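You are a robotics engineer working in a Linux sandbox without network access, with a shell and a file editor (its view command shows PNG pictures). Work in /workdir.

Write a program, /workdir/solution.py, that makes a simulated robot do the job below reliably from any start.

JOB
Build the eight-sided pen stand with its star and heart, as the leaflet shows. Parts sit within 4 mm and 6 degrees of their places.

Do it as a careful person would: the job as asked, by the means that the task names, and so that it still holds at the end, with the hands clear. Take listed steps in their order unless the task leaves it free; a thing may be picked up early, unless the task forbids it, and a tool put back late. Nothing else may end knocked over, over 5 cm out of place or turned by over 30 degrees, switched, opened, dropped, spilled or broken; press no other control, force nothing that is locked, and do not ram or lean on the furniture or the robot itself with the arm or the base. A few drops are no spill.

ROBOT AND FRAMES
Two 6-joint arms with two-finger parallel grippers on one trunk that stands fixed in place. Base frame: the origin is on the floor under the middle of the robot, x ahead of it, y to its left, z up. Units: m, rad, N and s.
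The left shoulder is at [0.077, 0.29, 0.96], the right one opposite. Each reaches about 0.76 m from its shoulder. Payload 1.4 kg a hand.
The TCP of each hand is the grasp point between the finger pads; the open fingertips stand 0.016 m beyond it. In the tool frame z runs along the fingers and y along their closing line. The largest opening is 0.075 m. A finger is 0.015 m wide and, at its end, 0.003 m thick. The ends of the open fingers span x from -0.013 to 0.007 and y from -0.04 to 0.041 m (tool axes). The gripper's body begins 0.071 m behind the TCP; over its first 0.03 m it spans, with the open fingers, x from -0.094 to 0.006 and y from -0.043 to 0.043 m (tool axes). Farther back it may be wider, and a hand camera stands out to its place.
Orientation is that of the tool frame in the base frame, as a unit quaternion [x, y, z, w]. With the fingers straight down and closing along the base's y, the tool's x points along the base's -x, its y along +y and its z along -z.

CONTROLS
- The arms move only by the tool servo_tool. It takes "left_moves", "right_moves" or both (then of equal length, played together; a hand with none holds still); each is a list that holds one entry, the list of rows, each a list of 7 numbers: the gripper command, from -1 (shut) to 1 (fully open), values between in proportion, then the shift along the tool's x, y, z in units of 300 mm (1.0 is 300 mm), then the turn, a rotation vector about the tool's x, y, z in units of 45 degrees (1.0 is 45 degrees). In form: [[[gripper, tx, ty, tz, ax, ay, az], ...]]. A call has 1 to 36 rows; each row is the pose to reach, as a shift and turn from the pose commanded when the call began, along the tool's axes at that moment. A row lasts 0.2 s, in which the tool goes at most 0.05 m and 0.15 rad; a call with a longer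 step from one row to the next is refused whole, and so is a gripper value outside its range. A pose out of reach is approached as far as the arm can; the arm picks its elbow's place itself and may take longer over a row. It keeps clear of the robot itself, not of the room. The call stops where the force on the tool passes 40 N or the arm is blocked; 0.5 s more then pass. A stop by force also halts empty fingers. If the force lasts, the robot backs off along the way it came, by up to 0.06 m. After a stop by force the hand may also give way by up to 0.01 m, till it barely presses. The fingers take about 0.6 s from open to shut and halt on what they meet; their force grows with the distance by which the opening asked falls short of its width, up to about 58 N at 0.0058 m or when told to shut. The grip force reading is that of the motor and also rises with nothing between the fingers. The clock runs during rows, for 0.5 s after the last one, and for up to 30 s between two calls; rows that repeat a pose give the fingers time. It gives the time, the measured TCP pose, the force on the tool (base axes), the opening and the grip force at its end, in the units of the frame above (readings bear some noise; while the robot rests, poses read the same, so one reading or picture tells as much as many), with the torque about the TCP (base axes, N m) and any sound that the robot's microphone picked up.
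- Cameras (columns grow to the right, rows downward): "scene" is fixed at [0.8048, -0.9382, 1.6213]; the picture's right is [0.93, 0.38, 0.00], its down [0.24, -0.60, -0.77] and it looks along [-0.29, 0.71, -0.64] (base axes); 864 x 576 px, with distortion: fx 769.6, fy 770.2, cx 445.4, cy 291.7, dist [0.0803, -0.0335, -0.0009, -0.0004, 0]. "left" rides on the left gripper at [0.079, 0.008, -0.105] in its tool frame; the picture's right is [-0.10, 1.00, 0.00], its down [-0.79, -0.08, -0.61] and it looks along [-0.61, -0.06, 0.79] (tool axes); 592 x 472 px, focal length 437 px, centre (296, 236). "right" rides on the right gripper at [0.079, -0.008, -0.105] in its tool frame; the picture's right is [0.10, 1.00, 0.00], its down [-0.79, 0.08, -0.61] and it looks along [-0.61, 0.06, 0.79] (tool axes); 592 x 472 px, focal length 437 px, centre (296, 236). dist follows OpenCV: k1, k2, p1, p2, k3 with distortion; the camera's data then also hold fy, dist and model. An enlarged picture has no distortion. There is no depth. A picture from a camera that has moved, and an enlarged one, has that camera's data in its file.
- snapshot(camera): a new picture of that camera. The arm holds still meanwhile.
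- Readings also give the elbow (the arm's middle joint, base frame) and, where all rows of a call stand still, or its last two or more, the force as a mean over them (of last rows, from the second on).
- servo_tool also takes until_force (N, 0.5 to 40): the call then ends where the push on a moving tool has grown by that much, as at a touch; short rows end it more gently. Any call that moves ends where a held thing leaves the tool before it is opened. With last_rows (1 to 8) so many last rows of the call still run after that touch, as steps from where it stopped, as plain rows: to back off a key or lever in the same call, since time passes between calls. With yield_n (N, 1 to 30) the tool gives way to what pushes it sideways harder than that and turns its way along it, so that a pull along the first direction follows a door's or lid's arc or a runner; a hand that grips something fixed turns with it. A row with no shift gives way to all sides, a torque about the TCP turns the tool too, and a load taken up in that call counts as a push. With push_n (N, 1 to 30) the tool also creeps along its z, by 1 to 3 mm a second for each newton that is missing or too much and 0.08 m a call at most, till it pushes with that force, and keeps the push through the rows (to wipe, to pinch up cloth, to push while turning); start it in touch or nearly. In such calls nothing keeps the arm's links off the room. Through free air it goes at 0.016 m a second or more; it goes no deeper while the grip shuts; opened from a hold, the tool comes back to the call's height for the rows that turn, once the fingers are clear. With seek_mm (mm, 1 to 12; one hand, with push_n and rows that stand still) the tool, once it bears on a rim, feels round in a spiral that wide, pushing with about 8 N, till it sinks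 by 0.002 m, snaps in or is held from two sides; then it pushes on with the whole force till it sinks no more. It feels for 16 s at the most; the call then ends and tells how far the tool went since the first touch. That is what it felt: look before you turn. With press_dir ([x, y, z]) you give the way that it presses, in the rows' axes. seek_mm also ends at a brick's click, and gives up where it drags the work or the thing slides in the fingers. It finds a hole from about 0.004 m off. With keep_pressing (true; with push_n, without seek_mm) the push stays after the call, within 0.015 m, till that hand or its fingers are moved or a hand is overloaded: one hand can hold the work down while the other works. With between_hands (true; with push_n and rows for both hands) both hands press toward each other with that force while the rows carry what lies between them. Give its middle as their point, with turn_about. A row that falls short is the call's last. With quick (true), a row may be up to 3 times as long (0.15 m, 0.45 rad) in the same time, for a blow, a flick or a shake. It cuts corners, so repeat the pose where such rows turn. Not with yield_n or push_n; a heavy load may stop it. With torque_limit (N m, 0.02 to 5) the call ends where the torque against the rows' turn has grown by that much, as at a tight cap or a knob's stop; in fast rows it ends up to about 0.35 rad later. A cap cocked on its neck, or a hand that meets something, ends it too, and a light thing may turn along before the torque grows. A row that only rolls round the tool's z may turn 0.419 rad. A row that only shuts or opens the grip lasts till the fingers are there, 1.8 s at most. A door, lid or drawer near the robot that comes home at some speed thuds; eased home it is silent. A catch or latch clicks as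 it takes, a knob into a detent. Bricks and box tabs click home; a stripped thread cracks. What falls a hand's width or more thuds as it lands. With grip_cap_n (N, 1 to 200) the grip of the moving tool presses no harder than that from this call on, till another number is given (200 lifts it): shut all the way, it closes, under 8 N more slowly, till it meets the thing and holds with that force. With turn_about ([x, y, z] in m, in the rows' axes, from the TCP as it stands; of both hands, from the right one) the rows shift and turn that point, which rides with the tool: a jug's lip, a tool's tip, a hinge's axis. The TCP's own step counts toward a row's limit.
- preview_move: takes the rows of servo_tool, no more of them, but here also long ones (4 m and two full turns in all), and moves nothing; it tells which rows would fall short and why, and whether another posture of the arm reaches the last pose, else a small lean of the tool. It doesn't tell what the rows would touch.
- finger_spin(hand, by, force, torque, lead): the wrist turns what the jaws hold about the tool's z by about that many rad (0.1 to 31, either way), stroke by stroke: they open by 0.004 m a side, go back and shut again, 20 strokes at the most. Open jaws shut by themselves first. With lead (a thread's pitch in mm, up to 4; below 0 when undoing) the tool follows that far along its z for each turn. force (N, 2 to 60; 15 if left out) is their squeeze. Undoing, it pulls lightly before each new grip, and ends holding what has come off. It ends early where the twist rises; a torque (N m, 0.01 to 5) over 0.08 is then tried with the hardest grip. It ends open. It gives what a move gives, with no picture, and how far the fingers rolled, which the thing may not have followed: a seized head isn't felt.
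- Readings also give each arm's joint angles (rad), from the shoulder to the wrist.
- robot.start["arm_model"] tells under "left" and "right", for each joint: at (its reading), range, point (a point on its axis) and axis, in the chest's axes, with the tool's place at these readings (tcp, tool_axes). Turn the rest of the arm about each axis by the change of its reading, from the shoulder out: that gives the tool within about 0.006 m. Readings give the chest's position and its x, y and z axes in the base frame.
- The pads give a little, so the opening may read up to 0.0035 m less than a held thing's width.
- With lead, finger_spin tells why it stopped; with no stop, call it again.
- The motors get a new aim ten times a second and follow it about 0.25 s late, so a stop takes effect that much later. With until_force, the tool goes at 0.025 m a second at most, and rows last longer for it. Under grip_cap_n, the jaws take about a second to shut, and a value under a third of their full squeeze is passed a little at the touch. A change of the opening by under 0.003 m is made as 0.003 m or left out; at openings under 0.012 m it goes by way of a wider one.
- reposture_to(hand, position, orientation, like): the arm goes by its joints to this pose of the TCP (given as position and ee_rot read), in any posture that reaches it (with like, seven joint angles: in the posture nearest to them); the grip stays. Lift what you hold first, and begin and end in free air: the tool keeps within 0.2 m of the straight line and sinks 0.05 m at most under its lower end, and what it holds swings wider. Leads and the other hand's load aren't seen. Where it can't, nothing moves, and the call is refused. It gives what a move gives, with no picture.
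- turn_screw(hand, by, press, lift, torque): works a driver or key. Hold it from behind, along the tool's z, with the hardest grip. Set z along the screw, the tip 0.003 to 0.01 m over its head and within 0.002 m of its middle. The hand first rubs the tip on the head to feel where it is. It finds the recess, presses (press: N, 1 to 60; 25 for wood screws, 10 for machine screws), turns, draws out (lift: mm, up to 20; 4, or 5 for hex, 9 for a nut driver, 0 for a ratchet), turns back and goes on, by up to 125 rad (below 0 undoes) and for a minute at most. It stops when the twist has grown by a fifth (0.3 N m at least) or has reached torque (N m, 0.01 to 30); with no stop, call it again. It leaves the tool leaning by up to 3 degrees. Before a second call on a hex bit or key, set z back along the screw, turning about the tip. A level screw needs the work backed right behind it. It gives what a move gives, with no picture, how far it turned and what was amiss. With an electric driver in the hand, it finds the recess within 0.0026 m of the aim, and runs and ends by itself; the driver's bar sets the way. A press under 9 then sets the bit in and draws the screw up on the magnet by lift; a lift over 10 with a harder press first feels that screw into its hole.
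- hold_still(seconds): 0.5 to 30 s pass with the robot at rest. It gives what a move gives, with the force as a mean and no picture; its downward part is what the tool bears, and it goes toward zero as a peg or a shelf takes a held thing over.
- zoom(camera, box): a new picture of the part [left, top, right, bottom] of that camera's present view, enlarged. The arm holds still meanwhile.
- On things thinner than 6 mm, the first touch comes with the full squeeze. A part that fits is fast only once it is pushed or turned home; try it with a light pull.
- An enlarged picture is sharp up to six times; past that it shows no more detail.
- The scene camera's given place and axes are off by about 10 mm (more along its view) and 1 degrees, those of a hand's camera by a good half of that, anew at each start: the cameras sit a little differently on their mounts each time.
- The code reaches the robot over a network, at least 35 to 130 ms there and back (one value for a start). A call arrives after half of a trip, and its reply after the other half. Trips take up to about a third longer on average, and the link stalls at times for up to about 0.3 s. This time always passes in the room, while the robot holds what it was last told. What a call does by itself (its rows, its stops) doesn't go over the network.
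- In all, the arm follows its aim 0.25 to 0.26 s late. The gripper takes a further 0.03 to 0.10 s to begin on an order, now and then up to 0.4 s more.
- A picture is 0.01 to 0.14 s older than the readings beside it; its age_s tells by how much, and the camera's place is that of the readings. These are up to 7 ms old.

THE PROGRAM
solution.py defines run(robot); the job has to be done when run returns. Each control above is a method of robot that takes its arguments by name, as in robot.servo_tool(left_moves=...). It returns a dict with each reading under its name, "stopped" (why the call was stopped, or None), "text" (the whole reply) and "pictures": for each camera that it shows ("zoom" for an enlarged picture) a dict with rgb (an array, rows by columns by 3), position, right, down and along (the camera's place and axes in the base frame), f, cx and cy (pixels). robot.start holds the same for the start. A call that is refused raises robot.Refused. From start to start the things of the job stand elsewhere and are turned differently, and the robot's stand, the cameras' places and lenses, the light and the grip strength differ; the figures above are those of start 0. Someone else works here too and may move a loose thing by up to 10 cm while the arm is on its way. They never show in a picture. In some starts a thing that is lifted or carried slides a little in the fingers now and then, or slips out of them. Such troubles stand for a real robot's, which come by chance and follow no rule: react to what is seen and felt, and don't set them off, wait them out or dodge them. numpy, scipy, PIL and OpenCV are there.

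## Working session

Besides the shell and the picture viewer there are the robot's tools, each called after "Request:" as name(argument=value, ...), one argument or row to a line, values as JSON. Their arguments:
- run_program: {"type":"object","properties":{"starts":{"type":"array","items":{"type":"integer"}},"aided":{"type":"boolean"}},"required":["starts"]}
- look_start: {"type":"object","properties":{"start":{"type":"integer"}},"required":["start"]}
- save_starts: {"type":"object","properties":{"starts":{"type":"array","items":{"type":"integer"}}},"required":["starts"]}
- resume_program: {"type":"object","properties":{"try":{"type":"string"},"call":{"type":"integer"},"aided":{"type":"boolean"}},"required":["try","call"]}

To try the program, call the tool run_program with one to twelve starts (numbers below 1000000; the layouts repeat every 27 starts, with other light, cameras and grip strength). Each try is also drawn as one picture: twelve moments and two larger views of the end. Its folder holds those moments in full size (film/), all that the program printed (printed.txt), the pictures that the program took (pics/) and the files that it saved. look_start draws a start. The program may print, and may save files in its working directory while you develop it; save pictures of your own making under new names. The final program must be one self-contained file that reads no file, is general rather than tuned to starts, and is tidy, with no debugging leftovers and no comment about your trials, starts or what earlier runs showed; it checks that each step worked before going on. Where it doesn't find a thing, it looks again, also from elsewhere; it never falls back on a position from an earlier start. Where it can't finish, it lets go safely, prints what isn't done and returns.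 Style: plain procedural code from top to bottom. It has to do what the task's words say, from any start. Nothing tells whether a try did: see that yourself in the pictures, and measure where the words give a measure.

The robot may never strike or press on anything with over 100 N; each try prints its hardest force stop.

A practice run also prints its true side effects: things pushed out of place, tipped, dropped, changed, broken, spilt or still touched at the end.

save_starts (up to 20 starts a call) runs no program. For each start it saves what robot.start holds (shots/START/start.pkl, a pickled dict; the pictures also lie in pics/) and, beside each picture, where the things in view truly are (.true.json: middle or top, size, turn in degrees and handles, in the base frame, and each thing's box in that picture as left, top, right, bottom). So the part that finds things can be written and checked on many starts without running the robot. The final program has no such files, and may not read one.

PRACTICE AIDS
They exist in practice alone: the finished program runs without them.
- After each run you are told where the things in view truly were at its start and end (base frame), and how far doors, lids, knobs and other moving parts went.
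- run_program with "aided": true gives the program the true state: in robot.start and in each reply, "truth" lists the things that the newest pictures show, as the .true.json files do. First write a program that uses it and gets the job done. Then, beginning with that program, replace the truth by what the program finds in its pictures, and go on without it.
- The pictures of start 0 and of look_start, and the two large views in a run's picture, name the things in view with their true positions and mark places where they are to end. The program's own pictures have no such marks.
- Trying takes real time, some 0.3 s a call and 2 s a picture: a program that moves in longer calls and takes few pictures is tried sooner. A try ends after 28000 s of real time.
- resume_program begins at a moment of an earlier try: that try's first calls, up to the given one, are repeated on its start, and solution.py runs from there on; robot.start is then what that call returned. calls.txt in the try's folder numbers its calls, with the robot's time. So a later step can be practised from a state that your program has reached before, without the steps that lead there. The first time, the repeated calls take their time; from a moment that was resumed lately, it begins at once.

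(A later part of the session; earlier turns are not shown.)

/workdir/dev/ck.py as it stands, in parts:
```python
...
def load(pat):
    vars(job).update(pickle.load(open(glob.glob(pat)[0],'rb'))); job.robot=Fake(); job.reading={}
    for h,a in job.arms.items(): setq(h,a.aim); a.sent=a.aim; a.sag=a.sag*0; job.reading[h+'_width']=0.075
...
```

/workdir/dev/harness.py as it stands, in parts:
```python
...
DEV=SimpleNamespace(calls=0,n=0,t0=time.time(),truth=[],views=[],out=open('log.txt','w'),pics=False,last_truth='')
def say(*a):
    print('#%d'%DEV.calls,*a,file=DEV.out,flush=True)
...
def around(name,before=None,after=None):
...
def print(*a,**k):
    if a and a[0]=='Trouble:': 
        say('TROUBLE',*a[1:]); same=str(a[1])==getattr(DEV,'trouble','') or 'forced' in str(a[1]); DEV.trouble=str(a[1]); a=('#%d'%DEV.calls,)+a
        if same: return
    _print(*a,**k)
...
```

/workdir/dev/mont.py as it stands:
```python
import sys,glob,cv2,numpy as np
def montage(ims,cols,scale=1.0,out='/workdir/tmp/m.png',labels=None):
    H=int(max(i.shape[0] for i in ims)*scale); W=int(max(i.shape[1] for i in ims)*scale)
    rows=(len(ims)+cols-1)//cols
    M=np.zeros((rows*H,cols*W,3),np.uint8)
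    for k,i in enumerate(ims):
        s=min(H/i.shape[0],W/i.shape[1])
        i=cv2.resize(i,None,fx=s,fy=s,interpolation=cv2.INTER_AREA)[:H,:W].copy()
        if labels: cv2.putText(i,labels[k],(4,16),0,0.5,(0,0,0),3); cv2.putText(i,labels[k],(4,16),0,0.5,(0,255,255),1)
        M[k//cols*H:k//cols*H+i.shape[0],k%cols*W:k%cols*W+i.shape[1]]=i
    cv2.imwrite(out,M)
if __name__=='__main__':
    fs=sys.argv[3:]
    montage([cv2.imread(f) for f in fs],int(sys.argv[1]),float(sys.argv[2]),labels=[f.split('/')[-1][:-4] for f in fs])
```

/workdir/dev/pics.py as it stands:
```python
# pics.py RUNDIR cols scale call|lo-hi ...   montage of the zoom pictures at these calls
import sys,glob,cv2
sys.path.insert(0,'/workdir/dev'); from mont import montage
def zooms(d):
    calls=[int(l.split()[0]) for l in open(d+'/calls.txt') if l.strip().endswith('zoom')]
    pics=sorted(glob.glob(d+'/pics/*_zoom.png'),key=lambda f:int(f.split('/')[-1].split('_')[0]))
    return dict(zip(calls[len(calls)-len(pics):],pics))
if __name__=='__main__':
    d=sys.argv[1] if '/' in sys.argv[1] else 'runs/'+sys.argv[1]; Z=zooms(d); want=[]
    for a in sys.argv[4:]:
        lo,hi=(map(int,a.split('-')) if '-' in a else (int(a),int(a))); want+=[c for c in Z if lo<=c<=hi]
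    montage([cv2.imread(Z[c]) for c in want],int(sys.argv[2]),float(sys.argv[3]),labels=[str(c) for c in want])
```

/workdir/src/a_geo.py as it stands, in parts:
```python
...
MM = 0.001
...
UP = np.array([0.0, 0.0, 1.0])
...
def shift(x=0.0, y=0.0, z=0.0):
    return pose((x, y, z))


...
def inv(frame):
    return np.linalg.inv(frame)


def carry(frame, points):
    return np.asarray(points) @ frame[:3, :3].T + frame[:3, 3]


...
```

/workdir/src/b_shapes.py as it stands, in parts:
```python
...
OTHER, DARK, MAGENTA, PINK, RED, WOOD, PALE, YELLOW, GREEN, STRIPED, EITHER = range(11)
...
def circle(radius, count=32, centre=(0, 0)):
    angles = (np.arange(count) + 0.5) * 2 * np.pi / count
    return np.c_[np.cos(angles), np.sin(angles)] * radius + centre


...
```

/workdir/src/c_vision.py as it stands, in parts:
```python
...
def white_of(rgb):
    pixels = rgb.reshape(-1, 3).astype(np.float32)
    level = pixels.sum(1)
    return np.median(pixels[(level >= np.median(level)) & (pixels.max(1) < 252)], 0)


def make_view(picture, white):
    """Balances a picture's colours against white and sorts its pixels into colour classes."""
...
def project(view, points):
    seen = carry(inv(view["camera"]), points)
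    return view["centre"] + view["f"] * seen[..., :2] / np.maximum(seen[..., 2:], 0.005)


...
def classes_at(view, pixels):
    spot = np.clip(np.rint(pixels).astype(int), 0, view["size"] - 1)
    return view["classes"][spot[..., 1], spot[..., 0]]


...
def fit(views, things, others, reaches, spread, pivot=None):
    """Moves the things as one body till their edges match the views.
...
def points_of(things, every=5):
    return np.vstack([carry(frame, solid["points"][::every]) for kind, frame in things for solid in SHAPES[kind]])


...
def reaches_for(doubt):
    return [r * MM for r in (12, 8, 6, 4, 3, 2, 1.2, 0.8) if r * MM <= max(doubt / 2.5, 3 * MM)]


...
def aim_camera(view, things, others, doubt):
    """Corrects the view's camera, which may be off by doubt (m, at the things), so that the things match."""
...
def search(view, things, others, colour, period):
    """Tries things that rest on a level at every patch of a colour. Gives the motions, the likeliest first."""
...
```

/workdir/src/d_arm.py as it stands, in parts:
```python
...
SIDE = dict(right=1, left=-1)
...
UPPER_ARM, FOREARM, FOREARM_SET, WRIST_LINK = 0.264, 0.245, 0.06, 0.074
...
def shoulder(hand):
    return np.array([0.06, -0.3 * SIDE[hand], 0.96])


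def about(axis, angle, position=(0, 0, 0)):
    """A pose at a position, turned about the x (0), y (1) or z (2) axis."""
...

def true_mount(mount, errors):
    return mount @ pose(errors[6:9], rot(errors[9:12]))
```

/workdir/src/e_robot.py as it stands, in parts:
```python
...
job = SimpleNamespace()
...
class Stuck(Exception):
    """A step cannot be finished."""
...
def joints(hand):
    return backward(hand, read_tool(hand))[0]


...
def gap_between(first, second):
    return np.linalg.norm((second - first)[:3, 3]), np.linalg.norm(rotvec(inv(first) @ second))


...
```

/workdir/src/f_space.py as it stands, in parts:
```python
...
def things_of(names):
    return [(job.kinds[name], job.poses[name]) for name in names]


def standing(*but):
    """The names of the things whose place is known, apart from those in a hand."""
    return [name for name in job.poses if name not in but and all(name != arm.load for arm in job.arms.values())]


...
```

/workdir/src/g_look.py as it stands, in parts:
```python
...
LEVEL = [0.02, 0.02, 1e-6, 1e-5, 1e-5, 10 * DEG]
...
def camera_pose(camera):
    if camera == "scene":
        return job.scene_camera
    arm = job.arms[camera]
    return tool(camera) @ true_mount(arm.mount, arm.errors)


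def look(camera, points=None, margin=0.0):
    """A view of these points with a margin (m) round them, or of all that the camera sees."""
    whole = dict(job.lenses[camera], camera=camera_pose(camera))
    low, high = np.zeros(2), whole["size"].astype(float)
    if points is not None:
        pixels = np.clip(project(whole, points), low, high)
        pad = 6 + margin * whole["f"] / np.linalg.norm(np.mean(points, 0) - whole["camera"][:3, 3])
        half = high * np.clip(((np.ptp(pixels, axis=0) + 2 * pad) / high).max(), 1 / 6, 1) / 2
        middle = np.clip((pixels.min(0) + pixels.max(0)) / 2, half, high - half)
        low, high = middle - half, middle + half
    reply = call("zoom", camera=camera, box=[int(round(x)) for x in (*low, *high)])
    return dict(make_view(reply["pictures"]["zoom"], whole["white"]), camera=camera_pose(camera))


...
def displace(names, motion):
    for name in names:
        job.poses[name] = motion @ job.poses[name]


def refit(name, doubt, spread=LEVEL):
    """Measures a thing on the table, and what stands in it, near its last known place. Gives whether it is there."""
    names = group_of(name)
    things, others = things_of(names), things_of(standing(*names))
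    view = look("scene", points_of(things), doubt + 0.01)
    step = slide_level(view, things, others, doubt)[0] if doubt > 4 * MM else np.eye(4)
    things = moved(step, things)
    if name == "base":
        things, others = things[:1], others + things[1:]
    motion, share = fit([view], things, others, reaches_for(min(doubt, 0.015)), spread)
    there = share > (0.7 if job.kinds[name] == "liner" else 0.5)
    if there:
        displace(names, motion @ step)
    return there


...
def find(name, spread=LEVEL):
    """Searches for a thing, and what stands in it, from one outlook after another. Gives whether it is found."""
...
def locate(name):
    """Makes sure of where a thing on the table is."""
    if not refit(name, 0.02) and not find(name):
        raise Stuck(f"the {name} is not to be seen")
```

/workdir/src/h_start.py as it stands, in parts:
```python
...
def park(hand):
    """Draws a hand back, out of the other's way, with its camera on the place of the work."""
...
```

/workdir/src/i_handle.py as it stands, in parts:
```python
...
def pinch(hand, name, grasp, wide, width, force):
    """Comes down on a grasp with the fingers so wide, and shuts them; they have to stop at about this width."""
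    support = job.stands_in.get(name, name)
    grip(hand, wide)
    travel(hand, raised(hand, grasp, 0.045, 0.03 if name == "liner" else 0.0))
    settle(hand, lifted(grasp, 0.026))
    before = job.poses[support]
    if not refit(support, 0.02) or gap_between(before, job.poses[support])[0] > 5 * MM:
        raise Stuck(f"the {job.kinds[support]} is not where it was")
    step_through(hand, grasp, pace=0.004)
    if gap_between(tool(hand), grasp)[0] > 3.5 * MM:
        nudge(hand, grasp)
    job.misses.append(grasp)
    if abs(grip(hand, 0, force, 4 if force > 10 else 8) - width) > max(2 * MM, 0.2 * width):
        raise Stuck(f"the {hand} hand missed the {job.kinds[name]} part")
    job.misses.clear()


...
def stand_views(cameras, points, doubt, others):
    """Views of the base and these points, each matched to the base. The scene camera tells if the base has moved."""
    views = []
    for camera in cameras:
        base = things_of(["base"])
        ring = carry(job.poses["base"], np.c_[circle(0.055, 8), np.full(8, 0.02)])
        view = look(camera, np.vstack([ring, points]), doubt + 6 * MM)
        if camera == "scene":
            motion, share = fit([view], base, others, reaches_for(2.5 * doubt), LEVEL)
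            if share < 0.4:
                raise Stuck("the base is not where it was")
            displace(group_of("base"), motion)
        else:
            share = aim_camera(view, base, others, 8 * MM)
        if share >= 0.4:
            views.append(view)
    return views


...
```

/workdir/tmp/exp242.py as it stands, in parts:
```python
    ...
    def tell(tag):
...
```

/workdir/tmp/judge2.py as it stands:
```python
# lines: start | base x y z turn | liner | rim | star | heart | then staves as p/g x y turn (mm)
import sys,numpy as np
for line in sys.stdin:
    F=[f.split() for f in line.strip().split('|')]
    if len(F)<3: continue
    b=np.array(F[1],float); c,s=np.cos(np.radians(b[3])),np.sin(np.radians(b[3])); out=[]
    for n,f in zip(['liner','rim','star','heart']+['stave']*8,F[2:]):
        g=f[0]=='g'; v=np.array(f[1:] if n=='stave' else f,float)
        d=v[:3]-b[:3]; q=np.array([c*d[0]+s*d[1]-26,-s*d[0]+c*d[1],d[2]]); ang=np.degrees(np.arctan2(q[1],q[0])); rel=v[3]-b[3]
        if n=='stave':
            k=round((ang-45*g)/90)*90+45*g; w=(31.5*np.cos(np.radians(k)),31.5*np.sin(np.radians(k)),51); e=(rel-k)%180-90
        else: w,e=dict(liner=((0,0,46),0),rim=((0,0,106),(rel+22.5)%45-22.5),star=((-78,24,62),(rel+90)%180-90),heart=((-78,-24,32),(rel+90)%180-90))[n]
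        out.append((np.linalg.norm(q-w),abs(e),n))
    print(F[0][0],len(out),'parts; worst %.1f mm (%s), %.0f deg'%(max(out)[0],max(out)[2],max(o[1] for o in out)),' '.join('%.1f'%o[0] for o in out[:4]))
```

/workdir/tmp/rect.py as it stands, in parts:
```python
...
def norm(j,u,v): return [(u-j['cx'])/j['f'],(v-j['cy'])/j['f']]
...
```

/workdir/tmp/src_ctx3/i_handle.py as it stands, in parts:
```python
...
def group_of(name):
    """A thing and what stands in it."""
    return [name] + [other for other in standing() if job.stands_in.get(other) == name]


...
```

View /workdir/runs/063_start317/film.png

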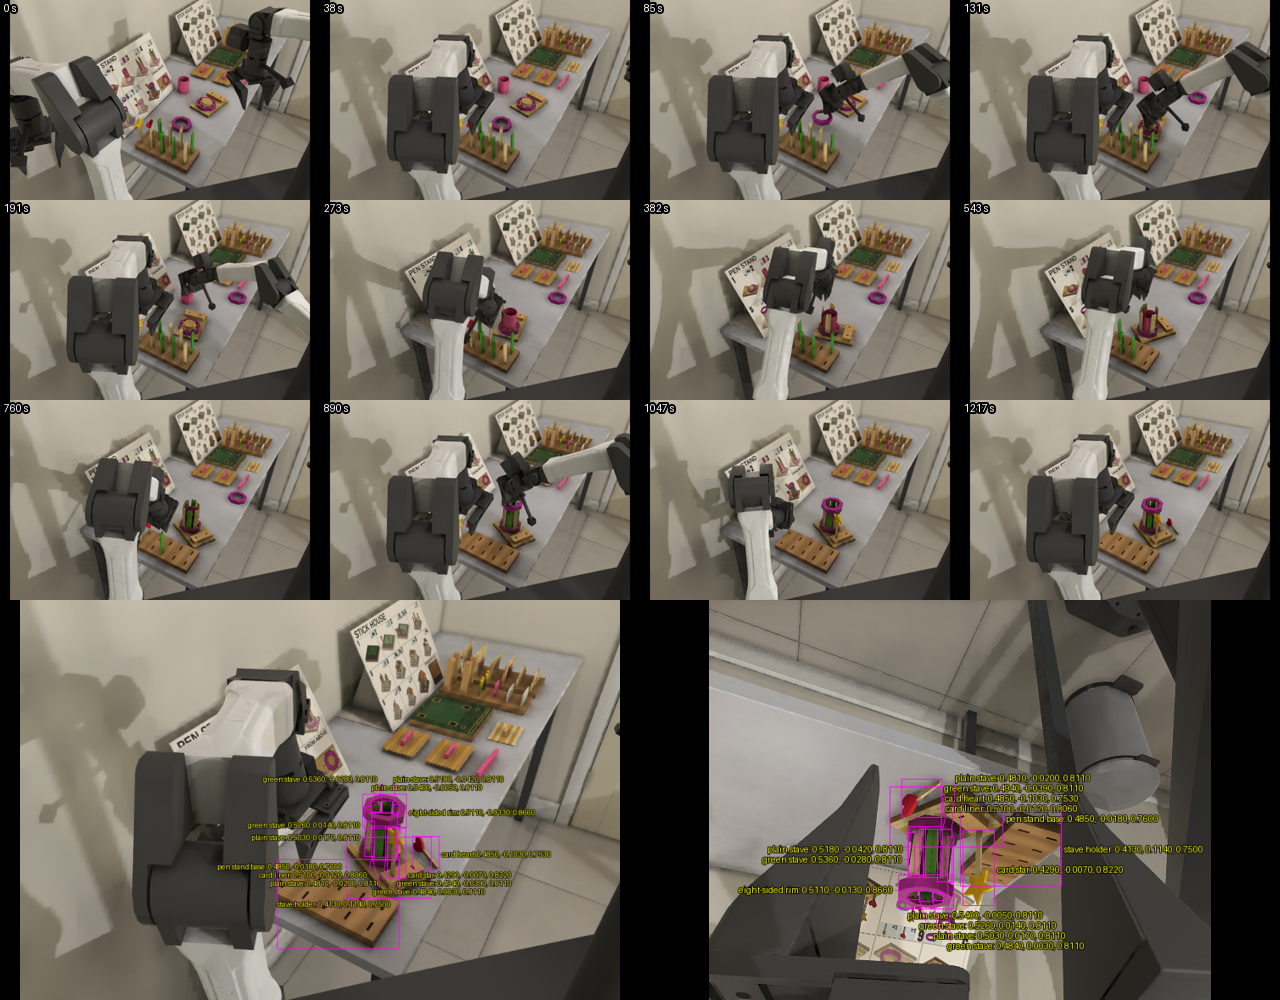

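```bash
cd /workdir; python3 tmp/judge2.py <<'EOF'
312|542 -64 760 12|568 -59 806 -142|568 -59 866 -33|486 -49 822 12|497 -99 792 12|p 574 -89 811 -167|g 584 -33 811 -32|p 597 -52 811 -77|g 594 -76 811 -122|p 537 -65 811 -78|g 551 -85 811 -33|p 561 -29 811 -168|g 542 -42 811 -123
313|487 -96 760 9|512 -92 806 34|513 -91 866 -125|432 -83 822 9|439 -127 792 8|p 517 -122 811 -170|g 531 -66 811 -36|p 543 -87 811 -81|g 537 -110 811 -125|p 482 -97 811 -81|g 495 -117 811 -36|p 508 -62 811 -171|g 488 -74 811 -126
314|503 -22 760 16|527 -15 806 -108|528 -16 866 -31|447 -16 822 16|460 -59 792 15|p 536 -45 811 -164|g 543 12 811 -29|p 557 -7 811 -74|g 554 -30 811 -119|p 497 -23 811 -74|g 513 -42 811 -30|p 520 14 811 -164|g 501 0 811 -119
315|549 -79 760 9|575 -76 806 87|574 -75 866 143|494 -60 822 9|502 -110 792 8|p 580 -106 811 -171|g 593 -51 811 -36|p 605 -70 811 -81|g 599 -93 811 -126|p 544 -80 811 -82|g 556 -100 811 -37|p 570 -44 811 -172|g 550 -57 811 -127
316|485 -89 760 5|511 -87 806 -154|511 -87 866 50|432 -73 822 5|436 -117 792 5|p 514 -118 811 -174|g 531 -63 811 -39|p 542 -84 811 -84|g 535 -107 811 -129|p 480 -90 811 -84|g 491 -111 811 -39|p 508 -56 811 -174|g 487 -67 811 -129
318|501 -22 760 14|526 -17 806 -77|526 -16 866 -121|445 -14 822 14|456 -58 792 13|p 533 -46 811 -165|g 542 10 811 -32|p 556 -8 811 -76|g 553 -32 811 -121|p 496 -24 811 -77|g 510 -43 811 -30|p 519 14 811 -167|g 500 -1 811 -122
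319|545 -75 760 12|570 -70 806 43|570 -69 866 57|489 -63 822 12|500 -109 792 12|p 600 -62 811 -77|g 587 -44 811 -33|p 577 -100 811 -167|g 596 -86 811 -123|p 564 -39 811 -168|g 554 -96 811 -33|p 540 -76 811 -78|g 544 -52 811 -123
320|480 -72 760 8|506 -69 806 -91|507 -69 866 -37|425 -52 822 8|432 -103 792 7|p 510 -100 811 -172|g 525 -45 811 -37|p 537 -65 811 -82|g 531 -88 811 -127|p 475 -73 811 -82|g 487 -94 811 -36|p 502 -39 811 -172|g 482 -50 811 -127
321|516 -45 760 11|542 -39 806 -135|542 -39 866 -80|460 -32 822 10|470 -79 792 11|p 548 -71 811 -169|g 559 -13 811 -34|p 572 -34 811 -79|g 567 -58 811 -124|p 512 -45 811 -79|g 525 -65 811 -34|p 535 -9 811 -169|g 516 -23 811 -124
322|523 -26 760 18|547 -18 806 165|549 -19 866 19|466 -20 822 18|481 -66 792 17|p 557 -47 811 -161|g 561 8 811 -26|p 576 -9 811 -71|g 574 -32 811 -116|p 518 -28 811 -72|g 534 -47 811 -27|p 538 11 811 -161|g 520 -4 811 -117
323|528 -113 760 8|554 -110 806 79|554 -110 866 -126|474 -100 822 8|481 -145 792 8|p 558 -141 811 -171|g 572 -85 811 -36|p 584 -105 811 -82|g 579 -129 811 -127|p 523 -114 811 -82|g 535 -135 811 -37|p 549 -79 811 -172|g 529 -91 811 -127
EOF
cat dev/replay.py; cat tmp/mm.py; awk '{printf "%s:%s:%s ", $1,$2,substr($4,1,1)}' runs/063_start317/calls.txt | tr ' ' '\n' | tail -200 | tr '\n' ' '
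```

```text
312 12 parts; worst 2.3 mm (star), 1 deg 0.7 0.7 2.3 1.1
313 12 parts; worst 2.6 mm (star), 1 deg 0.7 1.0 2.6 0.9
314 12 parts; worst 2.8 mm (star), 2 deg 1.0 1.2 2.8 0.5
315 12 parts; worst 3.4 mm (star), 1 deg 1.1 0.7 3.4 1.0
316 12 parts; worst 3.5 mm (star), 1 deg 0.3 0.3 3.5 0.8
318 12 parts; worst 2.7 mm (star), 1 deg 1.3 0.4 2.7 0.4
319 12 parts; worst 1.6 mm (stave), 1 deg 0.6 0.7 0.7 0.9
320 12 parts; worst 3.5 mm (star), 1 deg 0.7 1.4 3.5 0.2
321 12 parts; worst 1.7 mm (stave), 1 deg 1.1 1.1 0.7 0.7
322 12 parts; worst 2.3 mm (stave), 1 deg 0.7 1.6 0.8 1.1
323 12 parts; worst 3.6 mm (star), 1 deg 0.7 0.7 3.6 1.5
exec(open('dev/lib.py').read())
from pics import zooms
import re
def load_ck(d,step):
    vars(job).update(pickle.load(open(glob.glob(f'{d}/ck_*_s{step}.pkl')[0],'rb')))
def load_view(d,n,camera):
    f=zooms(d)[n]; p=json.load(open(f[:-3]+'json')); p['rgb']=cv2.imread(f)[...,::-1]
    v=make_view(p,job.lenses[camera]['white'])
    if camera=='scene': v['camera']=job.scene_camera.copy()
    return v
def pstr(F): return '(%.1f %.1f %.1f | %.1f %.1f %.1f)'%(*(F[:3,3]*1000),*(rotvec(F)/DEG))
import sys,cv2,glob
sys.path.insert(0,'dev'); from pics import zooms; from mont import montage
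ims=[];labs=[]
for a in sys.argv[3:]:
    d,r=a.split(':'); Z=zooms('runs/'+d); lo,hi=(map(int,r.split('-')) if '-' in r else (int(r),int(r)))
    for c in Z:
        if lo<=c<=hi: ims.append(cv2.imread(Z[c])); labs.append(d[-2:]+':%d'%c)
montage(ims,int(sys.argv[1]),float(sys.argv[2]),labels=labs)
445:801.3:s 446:806.3:s 447:811.1:s 448:811.1:z 449:813.2:s 450:815.5:s 451:817.7:s 452:823.0:s 453:823.0:z 454:823.2:z 455:828.4:s 456:833.2:s 457:833.2:z 458:833.4:z 459:837.7:s 460:845.5:s 461:846.5:s 462:851.2:s 463:852.4:s 464:854.2:s 465:854.2:z 466:854.4:z 467:854.6:z 468:854.8:z 469:855.0:z 470:855.1:z 471:856.8:s 472:861.6:s 473:866.4:s 474:866.4:z 475:866.6:z 476:870.9:s 477:878.7:s 478:879.9:s 479:884.6:s 480:885.8:s 481:887.6:s 482:887.6:z 483:887.8:z 484:888.0:z 485:888.1:z 486:888.3:z 487:888.5:z 488:890.2:s 489:895.0:s 490:895.0:z 491:895.2:z 492:899.5:s 493:907.2:s 494:908.2:s 495:913.0:s 496:914.1:s 497:915.9:s 498:916.1:z 499:916.2:z 500:916.4:z 501:916.6:z 502:916.8:z 503:916.9:z 504:918.6:s 505:918.7:z 506:918.9:z 507:922.1:s 508:924.6:s 509:924.7:z 510:924.9:z 511:930.9:s 512:932.6:s 513:932.7:z 514:932.9:z 515:934.6:s 516:936.8:s 517:941.8:s 518:941.8:z 519:943.9:s 520:945.6:s 521:947.8:s 522:953.1:s 523:954.4:s 524:954.5:z 525:954.6:z 526:956.1:s 527:957.7:s 528:957.7:z 529:957.8:z 530:959.7:s 531:961.5:s 532:962.8:s 533:964.1:s 534:966.5:s 535:969.6:s 536:969.7:z 537:969.8:z 538:971.5:s 539:971.5:z 540:971.7:z 541:975.7:s 542:977.5:s 543:977.5:z 544:977.7:z 545:978.8:z 546:978.9:z 547:981.8:s 548:981.9:z 549:982.0:z 550:983.6:s 551:983.7:z 552:983.8:z 553:988.2:s 554:989.8:s 555:989.8:z 556:990.0:z 557:991.1:z 558:991.3:z 559:994.8:s 560:994.8:z 561:995.0:z 562:996.8:s 563:999.3:s 564:999.4:z 565:999.5:z 566:999.7:z 567:999.9:z 568:1000.1:z 569:1003.3:z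 570:1003.4:z 571:1003.6:z 572:1003.7:z 573:1012.3:z 574:1012.4:z 575:1012.5:z 576:1012.7:z 577:1020.4:z 578:1020.5:z 579:1020.6:z 580:1024.3:s 581:1024.4:z 582:1029.2:z 583:1029.3:z 584:1029.5:z 585:1032.3:s 586:1034.3:s 587:1036.1:s 588:1036.1:z 589:1036.3:z 590:1038.2:s 591:1042.4:s 592:1047.3:s 593:1047.4:z 594:1049.4:s 595:1051.0:s 596:1053.2:s 597:1061.2:s 598:1062.8:s 599:1064.2:s 600:1064.3:z 601:1066.9:s 602:1074.4:s 603:1074.5:z 604:1082.6:s 605:1084.0:s 606:1084.0:z 607:1086.5:s 608:1094.0:s 609:1094.1:z 610:1102.2:s 611:1103.5:s 612:1104.0:z 613:1106.4:s 614:1114.0:s 615:1114.0:z 616:1122.1:s 617:1123.6:s 618:1123.7:z 619:1126.2:s 620:1133.7:s 621:1133.8:z 622:1141.9:s 623:1143.2:s 624:1143.3:z 625:1145.7:s 626:1153.1:s 627:1153.1:z 628:1161.2:s 629:1162.8:s 630:1162.8:z 631:1165.3:s 632:1172.9:s 633:1172.9:z 634:1181.0:s 635:1182.4:s 636:1182.4:z 637:1184.9:s 638:1192.4:s 639:1200.9:s 640:1204.5:s 641:1206.2:s 642:1208.8:s 643:1215.5:s 644:1217.1:s 
```

```bash
cd /workdir && python3 tmp/mm.py 4 0.4 063_start317:564-568 063_start317:581-584 063_start317:588-606 && python3 - <<'EOF'
import glob,json,re,collections
import numpy as np
P={}
for f in glob.glob('runs/*/pics/000_scene.json')+glob.glob('shots/*/pics/000_scene.json'):
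    s=int(re.search(r'(?:start|shots/)(\d+)',f).group(1)); P[s]=np.round(json.load(open(f))['position'],2)
L=collections.defaultdict(list)
for s in sorted(P): L[s%27].append((s,*P[s]))
for l in sorted(L): print(l,len(L[l]),np.min([x[1:] for x in L[l]],0),np.max([x[1:] for x in L[l]],0))
print([ (s,*map(float,P[s])) for s in sorted(P) if P[s][1]>0.2])
EOF
```

```text
0 7 [ 0.59 -0.99  1.32] [ 0.81 -0.55  1.64]
1 7 [ 0.46 -0.97  1.34] [ 0.82 -0.55  1.56]
2 7 [-0.2  -0.96  1.41] [0.62 0.13 1.74]
3 9 [-0.15 -0.93  1.31] [0.8  0.14 1.65]
4 8 [ 0.75 -0.85  1.33] [ 0.87 -0.56  1.9 ]
5 9 [ 0.47 -1.    1.35] [ 0.69 -0.55  1.61]
6 7 [ 0.52 -1.01  1.32] [ 0.82 -0.57  1.57]
7 7 [ 0.49 -1.    1.36] [ 0.73 -0.53  1.72]
8 5 [ 0.44 -0.99  1.38] [ 0.71 -0.58  1.64]
9 9 [ 0.46 -0.78  1.34] [ 0.84 -0.43  1.74]
10 7 [ 0.48 -0.99  1.35] [ 0.78 -0.5   1.55]
11 5 [ 0.46 -1.14  1.31] [ 0.76 -0.62  1.67]
12 8 [ 0.45 -1.14  1.33] [ 0.75 -0.61  1.7 ]
13 5 [ 0.55 -0.69  1.33] [ 0.79 -0.57  1.53]
14 7 [ 0.56 -1.05  1.35] [ 0.85 -0.6   1.82]
15 7 [ 0.5  -1.    1.35] [ 0.86 -0.53  1.57]
16 5 [ 0.64 -1.19  1.33] [ 1.04 -0.49  1.84]
17 5 [ 0.52 -0.72  1.3 ] [ 0.82 -0.51  1.49]
18 5 [ 0.5  -0.77  1.37] [ 0.8  -0.53  1.6 ]
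19 5 [ 0.73 -0.99  1.37] [ 0.77 -0.56  1.8 ]
20 4 [-0.24 -1.2   1.4 ] [0.83 0.29 1.89]
21 4 [ 0.47 -0.61  1.44] [ 0.75 -0.52  1.63]
22 6 [ 0.56 -0.85  1.31] [ 0.75 -0.5   1.86]
23 5 [ 0.53 -0.71  1.32] [ 0.67 -0.53  1.6 ]
24 4 [ 0.64 -0.9   1.35] [ 0.78 -0.54  1.63]
25 4 [ 0.48 -0.74  1.37] [ 0.73 -0.59  1.81]
26 6 [ 0.52 -0.82  1.42] [ 0.78 -0.63  1.83]
[(317, -0.24, 0.29, 1.51)]
```

View /workdir/tmp/m.png

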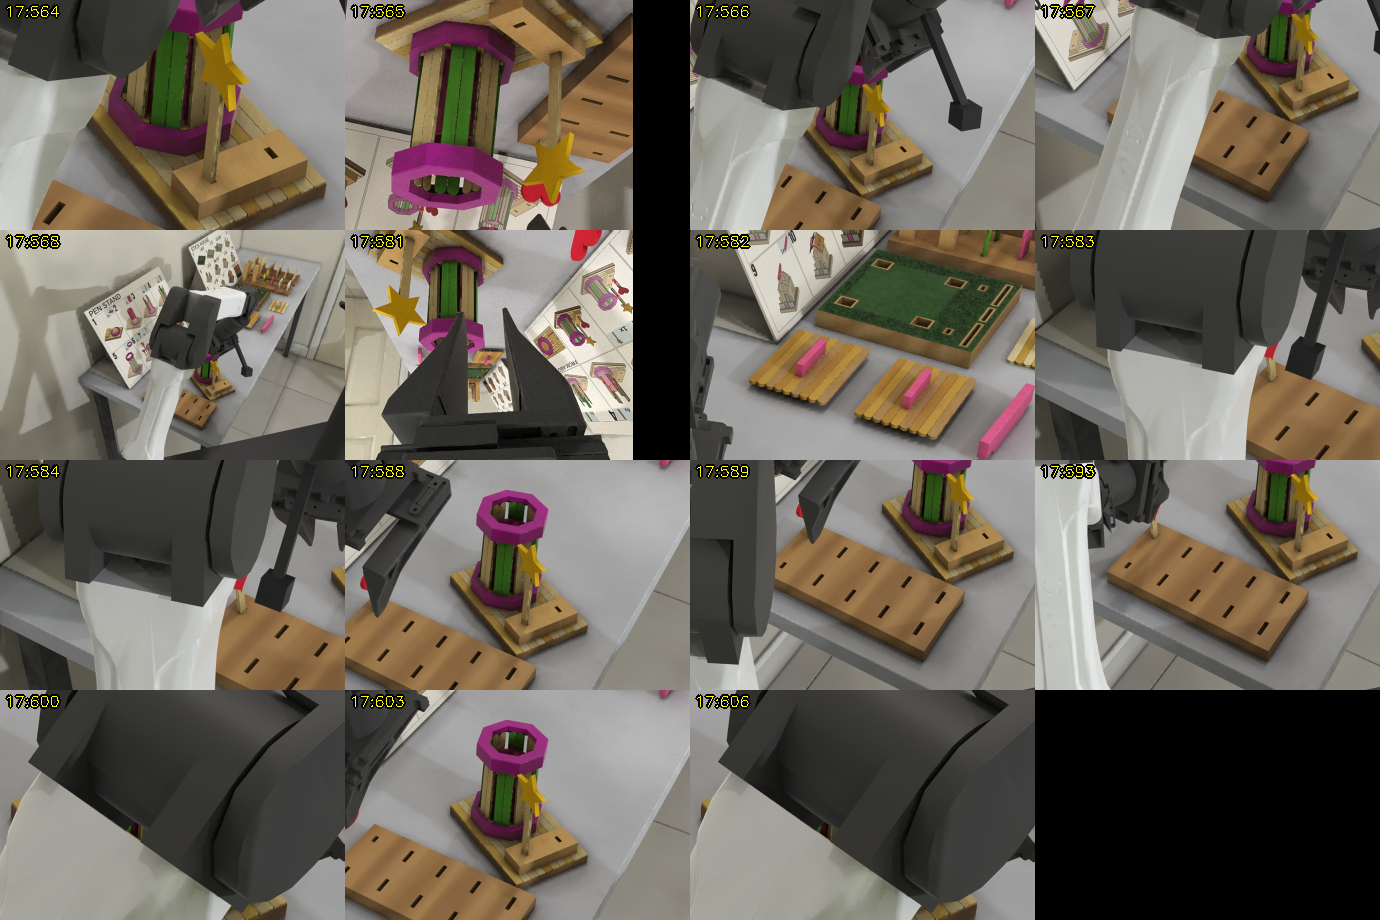

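```bash
cd /workdir && python3 - <<'EOF'
import glob,json,re,collections
import numpy as np
P={};R=collections.defaultdict(list)
for f in glob.glob('runs/*/pics/000_scene.json')+glob.glob('shots/*/pics/000_scene.json'):
    s=int(re.search(r'(?:start|shots/)(\d+)',f).group(1)); P[s]=np.round(json.load(open(f))['position'],2); R[s].append(f.split('/pics')[0])
print(len(P))
for s in sorted(P):
    if P[s][0]<0.4 or P[s][1]>-0.4: print(s,P[s],R[s][-3:])
EOF
cat dev/lib.py | head -40; cat dev/pics.py; python3 - <<'EOF'
import pickle
d=pickle.load(open('/workdir/shots/0/start.pkl','rb')) if __import__('os').path.exists('/workdir/shots/0/start.pkl') else None
print(d and [k for k in d], d and d['left_elbow'])
EOF
```

```text
167
83 [-0.2   0.13  1.41] ['runs/037_start83']
111 [-0.15  0.14  1.38] ['runs/038_start111']
317 [-0.24  0.29  1.51] ['runs/063_start317']
import sys,pickle,json,glob,time
sys.path.insert(0,'/workdir/dev')
for _f in sorted(glob.glob('/workdir/src/[a-y]_*.py')): exec(compile(open(_f).read(),_f,'exec'))
from mont import montage
np.set_printoptions(precision=4,suppress=True,linewidth=200)
def overlay(view,things,others=[],s=1,reach=2):
    im=np.clip(view['rgb'][...,::-1]*170,0,255).astype(np.uint8)
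    im=cv2.resize(im,None,fx=s,fy=s,interpolation=cv2.INTER_CUBIC)
    o=outline_of(view,things,others)
    if len(o[0])==0: return im
    f,w=find_edges(view,o,reach)
    for u,ww in zip(project(view,o[0]),w):
        cv2.circle(im,tuple((((u+0.5)*s-0.5)*16).astype(int)),16,(0,255,0) if ww>0.1 else (255,0,0),-1,cv2.LINE_AA,4)
    return im
PAL=np.array([(160,160,160),(30,30,30),(200,0,200),(180,130,255),(0,0,255),(30,90,170),(170,220,240),(0,255,255),(0,180,0)],np.uint8)
def classim(view): return PAL[view['classes']]
def truth_of(s): return json.load(open(glob.glob(f'/workdir/shots/{s}/pics/*scene.true.json')[0]))['things']
def true_things(tr):
    out=[]
    for t in tr:
        k={'pen stand base':'base','card liner':'liner','eight-sided rim':'rim','card star':'star','card heart':'heart','plain stave':'plain','green stave':'green','stave holder':'holder'}.get(t['name'])
        if not k: continue
        F=pose(t['centre'])@turn(z=t['yaw']*DEG)@turn(x=-t['tilt']*DEG)@shift(0.026 if k=='base' else 0,0,-t['size'][2]/2)
        out.append((k,F))
    return out
# pics.py RUNDIR cols scale call|lo-hi ...   montage of the zoom pictures at these calls
import sys,glob,cv2
sys.path.insert(0,'/workdir/dev'); from mont import montage
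def zooms(d):
    calls=[int(l.split()[0]) for l in open(d+'/calls.txt') if l.strip().endswith('zoom')]
    pics=sorted(glob.glob(d+'/pics/*_zoom.png'),key=lambda f:int(f.split('/')[-1].split('_')[0]))
    return dict(zip(calls[len(calls)-len(pics):],pics))
if __name__=='__main__':
    d=sys.argv[1] if '/' in sys.argv[1] else 'runs/'+sys.argv[1]; Z=zooms(d); want=[]
    for a in sys.argv[4:]:
        lo,hi=(map(int,a.split('-')) if '-' in a else (int(a),int(a))); want+=[c for c in Z if lo<=c<=hi]
    montage([cv2.imread(Z[c]) for c in want],int(sys.argv[2]),float(sys.argv[3]),labels=[str(c) for c in want])
['stopped', 'text', 'clock', 'left_position', 'left_ee_rot', 'left_ft_force', 'left_torque', 'left_width', 'left_grasp_force', 'left_joint angles', 'left_elbow', 'right_position', 'right_ee_rot', 'right_ft_force', 'right_torque', 'right_width', 'right_grasp_force', 'right_joint angles', 'right_elbow', 'chest position', 'chest axes', 'pictures', 'arm_model'] [0.1291, 0.261, 1.2171]
```

Request:
save_starts(
  starts=[400,401,402,403,404,405,406,407,408,409,410,411,412,413,414,415,416,417,418,419],
)

```text
shots/400: start.pkl, pics/000_scene.true.json, pics/000_right.true.json, pics/000_left.true.json
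shots/401: start.pkl, pics/000_scene.true.json, pics/000_right.true.json, pics/000_left.true.json
shots/402: start.pkl, pics/000_scene.true.json, pics/000_right.true.json, pics/000_left.true.json
shots/403: start.pkl, pics/000_scene.true.json, pics/000_right.true.json, pics/000_left.true.json
shots/404: start.pkl, pics/000_scene.true.json, pics/000_right.true.json, pics/000_left.true.json
shots/405: start.pkl, pics/000_scene.true.json, pics/000_right.true.json, pics/000_left.true.json
shots/406: start.pkl, pics/000_scene.true.json, pics/000_right.true.json, pics/000_left.true.json
shots/407: start.pkl, pics/000_scene.true.json, pics/000_right.true.json, pics/000_left.true.json
shots/408: start.pkl, pics/000_scene.true.json, pics/000_right.true.json, pics/000_left.true.json
shots/409: start.pkl, pics/000_scene.true.json, pics/000_right.true.json, pics/000_left.true.json
shots/410: start.pkl, pics/000_scene.true.json, pics/000_right.true.json, pics/000_left.true.json
shots/411: start.pkl, pics/000_scene.true.json, pics/000_right.true.json, pics/000_left.true.json
shots/412: start.pkl, pics/000_scene.true.json, pics/000_right.true.json, pics/000_left.true.json
shots/413: start.pkl, pics/000_scene.true.json, pics/000_right.true.json, pics/000_left.true.json
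shots/414: start.pkl, pics/000_scene.true.json, pics/000_right.true.json, pics/000_left.true.json
shots/415: start.pkl, pics/000_scene.true.json, pics/000_right.true.json, pics/000_left.true.json
shots/416: start.pkl, pics/000_scene.true.json, pics/000_right.true.json, pics/000_left.true.json
shots/417: start.pkl, pics/000_scene.true.json, pics/000_right.true.json, pics/000_left.true.json
shots/418: start.pkl, pics/000_scene.true.json, pics/000_right.true.json, pics/000_left.true.json
shots/419: start.pkl, pics/000_scene.true.json, pics/000_right.true.json, pics/000_left.true.json
```

Request:
save_starts(
  starts=[434,435,452,461,462,479,488,489,506,515,516,533,542,543,560,569,570,587,596,597],
)

```text
shots/434: start.pkl, pics/000_scene.true.json, pics/000_right.true.json, pics/000_left.true.json
shots/435: start.pkl, pics/000_scene.true.json, pics/000_right.true.json, pics/000_left.true.json
shots/452: start.pkl, pics/000_scene.true.json, pics/000_right.true.json, pics/000_left.true.json
shots/461: start.pkl, pics/000_scene.true.json, pics/000_right.true.json, pics/000_left.true.json
shots/462: start.pkl, pics/000_scene.true.json, pics/000_right.true.json, pics/000_left.true.json
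shots/479: start.pkl, pics/000_scene.true.json, pics/000_right.true.json, pics/000_left.true.json
shots/488: start.pkl, pics/000_scene.true.json, pics/000_right.true.json, pics/000_left.true.json
shots/489: start.pkl, pics/000_scene.true.json, pics/000_right.true.json, pics/000_left.true.json
shots/506: start.pkl, pics/000_scene.true.json, pics/000_right.true.json, pics/000_left.true.json
shots/515: start.pkl, pics/000_scene.true.json, pics/000_right.true.json, pics/000_left.true.json
shots/516: start.pkl, pics/000_scene.true.json, pics/000_right.true.json, pics/000_left.true.json
shots/533: start.pkl, pics/000_scene.true.json, pics/000_right.true.json, pics/000_left.true.json
shots/542: start.pkl, pics/000_scene.true.json, pics/000_right.true.json, pics/000_left.true.json
shots/543: start.pkl, pics/000_scene.true.json, pics/000_right.true.json, pics/000_left.true.json
shots/560: start.pkl, pics/000_scene.true.json, pics/000_right.true.json, pics/000_left.true.json
shots/569: start.pkl, pics/000_scene.true.json, pics/000_right.true.json, pics/000_left.true.json
shots/570: start.pkl, pics/000_scene.true.json, pics/000_right.true.json, pics/000_left.true.json
shots/587: start.pkl, pics/000_scene.true.json, pics/000_right.true.json, pics/000_left.true.json
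shots/596: start.pkl, pics/000_scene.true.json, pics/000_right.true.json, pics/000_left.true.json
shots/597: start.pkl, pics/000_scene.true.json, pics/000_right.true.json, pics/000_left.true.json
```

```bash
cd /workdir && cat > tmp/cams.py <<'EOF'
import glob,json,re,collections
import numpy as np
P={}
for f in glob.glob('runs/*/pics/000_scene.json')+glob.glob('shots/*/pics/000_scene.json'):
    s=int(re.search(r'(?:start|shots/)(\d+)',f).group(1)); P[s]=np.round(json.load(open(f))['position'],2)
print(len(P))
for s in sorted(P):
    if P[s][0]<0.4 or P[s][1]>-0.4: print(s,s%27,P[s])
EOF
python3 tmp/cams.py; for r in 037_start83 038_start111; do echo $r; cat runs/$r/printed.txt; grep -c measure runs/$r/log.txt; grep -c HIDDEN runs/$r/log.txt; done; cat tmp/cnt.py; python3 tmp/cnt.py '037_start83'; python3 tmp/cnt.py '038_start111'
```

```text
207
83 2 [-0.2   0.13  1.41]
111 3 [-0.15  0.14  1.38]
317 20 [-0.24  0.29  1.51]
414 9 [-0.32  0.17  1.35]
569 2 [-0.15  0.14  1.31]
037_start83
#0 DROPS [7, 8, 9, 10]
#269 Trouble: the left hand missed the green part
#283 STOP stopped in row 25 (left hand): the arm was blocked (hand on something outside); the commanded pose is now the measured one
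#283 Trouble: the left arm was stopped: stopped in row 25 (left hand): the arm was blocked (hand on something outside); the commanded pose is now the measured one
#294 STOP stopped in row 24 (left hand): the arm was blocked (hand on something outside); the commanded pose is now the measured one
#294 Trouble: the left arm was stopped: stopped in row 24 (left hand): the arm was blocked (hand on something outside); the commanded pose is now the measured one
#298 NOT RECOVERED 7 on table 12
#298 GAVE UP stave 5 is in
#299 FINAL 5 parts; off: ['plst r34 a180 z14 t3']
#299 end 475s
26
0
038_start111
#0 DROPS [5, 7, 9, 12]
#63 STOP stopped in row 8 (right hand): the held thing left the tool; the commanded pose is now the measured one
#63 Trouble: the right arm was stopped: stopped in row 8 (right hand): the held thing left the tool; the commanded pose is now the measured one
#69 Trouble: the liner part is not where the right hand should hold it
#92 Trouble: the liner is not to be seen
#155 GAVE UP the liner is on
Traceback (most recent call last):
  File "solution.py", line 1966, in run
    shout('FINAL',verdict())
                  ~~~~~~~^^
  File "solution.py", line 1948, in verdict
    n,r,a,z,t=it.split(); r,a,z,t=(float(x[1:]) for x in (r,a,z,t)); p=r*np.array([np.cos(a*DEG),np.sin(a*DEG)])
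    ^^^^^^^^^
ValueError: not enough values to unpack (expected 5, got 0)
3
0
import sys,re,pickle,glob,os,collections
exec(open('dev/lib.py').read())
for a in sys.argv[1:]:
  for d in sorted(glob.glob('runs/'+a)):
    L={e['n']:e for e in pickle.load(open(d+'/log.pkl','rb'))}; cur=None; c=collections.defaultdict(set); tilt={}
    for l in open(d+'/log.txt'):
        m=re.match(r'#(\d+) ===== (\d+)',l)
        if m: cur=int(m[2])
        m=re.match(r'#(\d+) +pinch stave \d +tilt (\d+)',l)
        if m: tilt[cur]=m[2]
        m=re.match(r'#(\d+) +offset',l)
        if m and int(m[1]) in L and 'insert' in L[int(m[1])]['by'] and 'nudge' in L[int(m[1])]['by'] and 'seat_load' not in L[int(m[1])]['by']: c[cur].add(m[1])
    print(d[5:],[len(c[s]) for s in range(3,11)],'tilts',*[tilt.get(s) for s in range(7,11)])
037_start83 [1, 1, 1, 1, 0, 0, 0, 0] tilts 35 None None NoneTraceback (most recent call last):
  File "/workdir/tmp/cnt.py", line 5, in <module>
    L={e['n']:e for e in pickle.load(open(d+'/log.pkl','rb'))}; cur=None; c=collections.defaultdict(set); tilt={}
                                     ~~~~^^^^^^^^^^^^^^^^^^^
FileNotFoundError: [Errno 2] No such file or directory: 'runs/038_start111/log.pkl'
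```

```bash
cd /workdir && cat > tmp/links.py <<'EOF'
exec(open('dev/lib.py').read())
def link_points(hand,q):
    up=about(2,SIDE[hand]*q[0],shoulder(hand))@about(1,q[1],(0.02,0,0))
    fore=up@about(1,q[2],(0,0,UPPER_ARM))
    corners=[up[:3,3],fore[:3,3],carry(fore,(-FOREARM_SET,0,0)),carry(fore,(-FOREARM_SET,0,FOREARM))]
    return np.vstack([np.linspace(a,b,int(np.linalg.norm(b-a)/0.02)+1) for a,b in zip(corners,corners[1:])])
ims=[]
for s in (414,569,400,401):
    st=pickle.load(open(f'shots/{s}/start.pkl','rb')); job.reading=st
    p=st['pictures']['scene']; v=make_view(p,white_of(p['rgb'])); im=p['rgb'][...,::-1].copy()
    for h in SIDE:
        for pt in link_points(h,joints(h)):
            d=carry(inv(v['camera']),pt)[2]
            if d>0.05: cv2.circle(im,project(v,pt).astype(int).tolist(),int(0.04*v['f']/d),(0,0,255),1)
    ims.append(im)
montage(ims,2,0.8,labels=['414','569','400','401'])
EOF
python3 tmp/links.py
```

```text
(no output)
```

View /workdir/tmp/m.png

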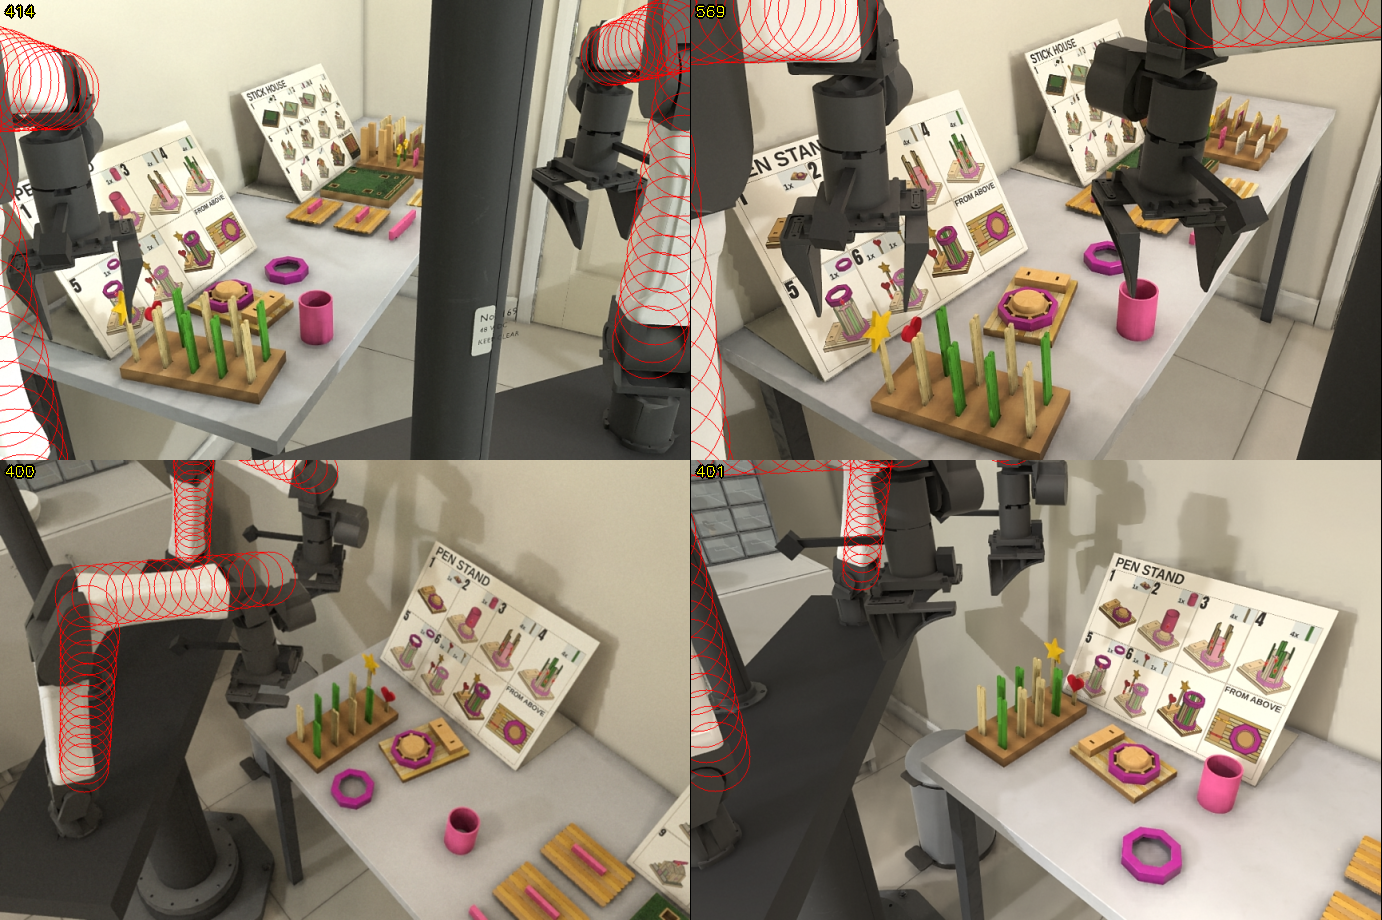

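```bash
cd /workdir && cp -r src tmp/src_v4 && python3 - <<'EOF'
import re
def sub(f,a,b):
    s=open(f).read(); assert s.count(a)==1,(f,a,s.count(a)); open(f,'w').write(s.replace(a,b))
sub('src/d_arm.py','''def true_mount(mount, errors):''','''def link_points(hand, q):
    """Points along the upper arm and the forearm."""
    upper = about(2, SIDE[hand] * q[0], shoulder(hand)) @ about(1, q[1], (0.02, 0, 0))
    lower = upper @ about(1, q[2], (0, 0, UPPER_ARM)) @ shift(x=-FOREARM_SET)
    return np.vstack([carry(link, np.outer(np.linspace(0, UPPER_ARM, 16), UP)) for link in (upper, lower)])


def true_mount(mount, errors):''')
sub('src/g_look.py','''def look(camera, points=None, margin=0.0):''','''def darken_links(view):
    """Counts the arms' white links in a view as dark, like the rest of the robot. What shows beside them is spared."""
    links = np.zeros_like(view["classes"])
    for point in np.vstack([link_points(hand, joints(hand)) for hand in job.arms]):
        depth = carry(inv(view["camera"]), point)[2]
        if depth > 0.06:
            cv2.circle(links, project(view, point).astype(int).tolist(), int(0.055 * view["f"] / depth), 1, -1)
    beside_colour = cv2.dilate((view["classes"] > DARK).astype(np.uint8), np.ones((17, 17)))
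    view["classes"][links > beside_colour] = DARK


def is_hidden(view, things):
    """Whether the robot covers most of the things."""
    return np.mean(classes_at(view, project(view, points_of(things))) == DARK) > 0.7


def look(camera, points=None, margin=0.0):''')
sub('src/g_look.py','''    return dict(make_view(reply["pictures"]["zoom"], whole["white"]), camera=camera_pose(camera))
''','''    view = dict(make_view(reply["pictures"]["zoom"], whole["white"]), camera=camera_pose(camera))
    if camera == "scene" and points is not None:
        darken_links(view)
    return view
''')
sub('src/g_look.py','''    there = share > (0.7 if job.kinds[name] == "liner" else 0.5)
    if there:
        displace(names, motion @ step)
    return there
''','''    there = share > (0.7 if job.kinds[name] == "liner" else 0.5) and not is_hidden(view, things)
    if there:
        displace(names, motion @ step)
    return there


def is_in_place(name):
    """Whether a thing is still where it was. If the robot hides it from the scene camera, the hands' cameras tell."""
    before, names = job.poses[name], group_of(name)
    if refit(name, 0.02):
        return gap_between(before, job.poses[name])[0] <= 5 * MM
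    things, others = things_of(names), things_of(standing(*names))
    return is_hidden(look("scene", points_of(things), 0.03), things) and any(
        aim_camera(look(hand, points_of(things), 0.02), things, others, 8 * MM) > 0.6 for hand in job.arms)
''')
sub('src/g_look.py','''    """Makes sure of where a thing on the table is."""
    if not refit(name, 0.02) and not find(name):
''','''    """Makes sure of where a thing on the table is. If it doesn't show there, the hands first get out of the view."""
    if refit(name, 0.02):
        return
    for hand in job.arms:
        park(hand)
    if not refit(name, 0.02) and not find(name):
''')
sub('src/i_handle.py','''    before = job.poses[support]
    if not refit(support, 0.02) or gap_between(before, job.poses[support])[0] > 5 * MM:
''','''    if not is_in_place(support):
''')
sub('src/i_handle.py','''        if camera == "scene":
            motion, share = fit([view], base, others, reaches_for(2.5 * doubt), LEVEL)
            if share < 0.4:
                raise Stuck("the base is not where it was")
            displace(group_of("base"), motion)
        else:
            share = aim_camera(view, base, others, 8 * MM)
        if share >= 0.4:
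            views.append(view)
    return views
''','''        if camera != "scene":
            if aim_camera(view, base, others, 8 * MM) >= 0.4:
                views.append(view)
        elif not is_hidden(view, base):
            motion, share = fit([view], base, others, reaches_for(2.5 * doubt), LEVEL)
            if share < 0.4:
                raise Stuck("the base is not where it was")
            displace(group_of("base"), motion)
            views.append(view)
    if not views:
        raise Stuck("the base is not to be seen")
    return views
''')
EOF
cat > tmp/hid.py <<'EOF'

_is_hidden=is_hidden
def is_hidden(view,things):
    f=np.mean(classes_at(view, project(view, points_of(things))) == DARK)
    if f>0.4: say('    COVER %s %.2f'%(things[0][0],f), traceback.extract_stack()[-2].name)
    return _is_hidden(view,things)
around('is_in_place',None,lambda r,b,name:say('  inplace',name,r,np.array(DEV.shares[-3:])*100))
EOF
python3 dev/build.py dev - 99 tmp/hid.py
```

```text
(no output)
```

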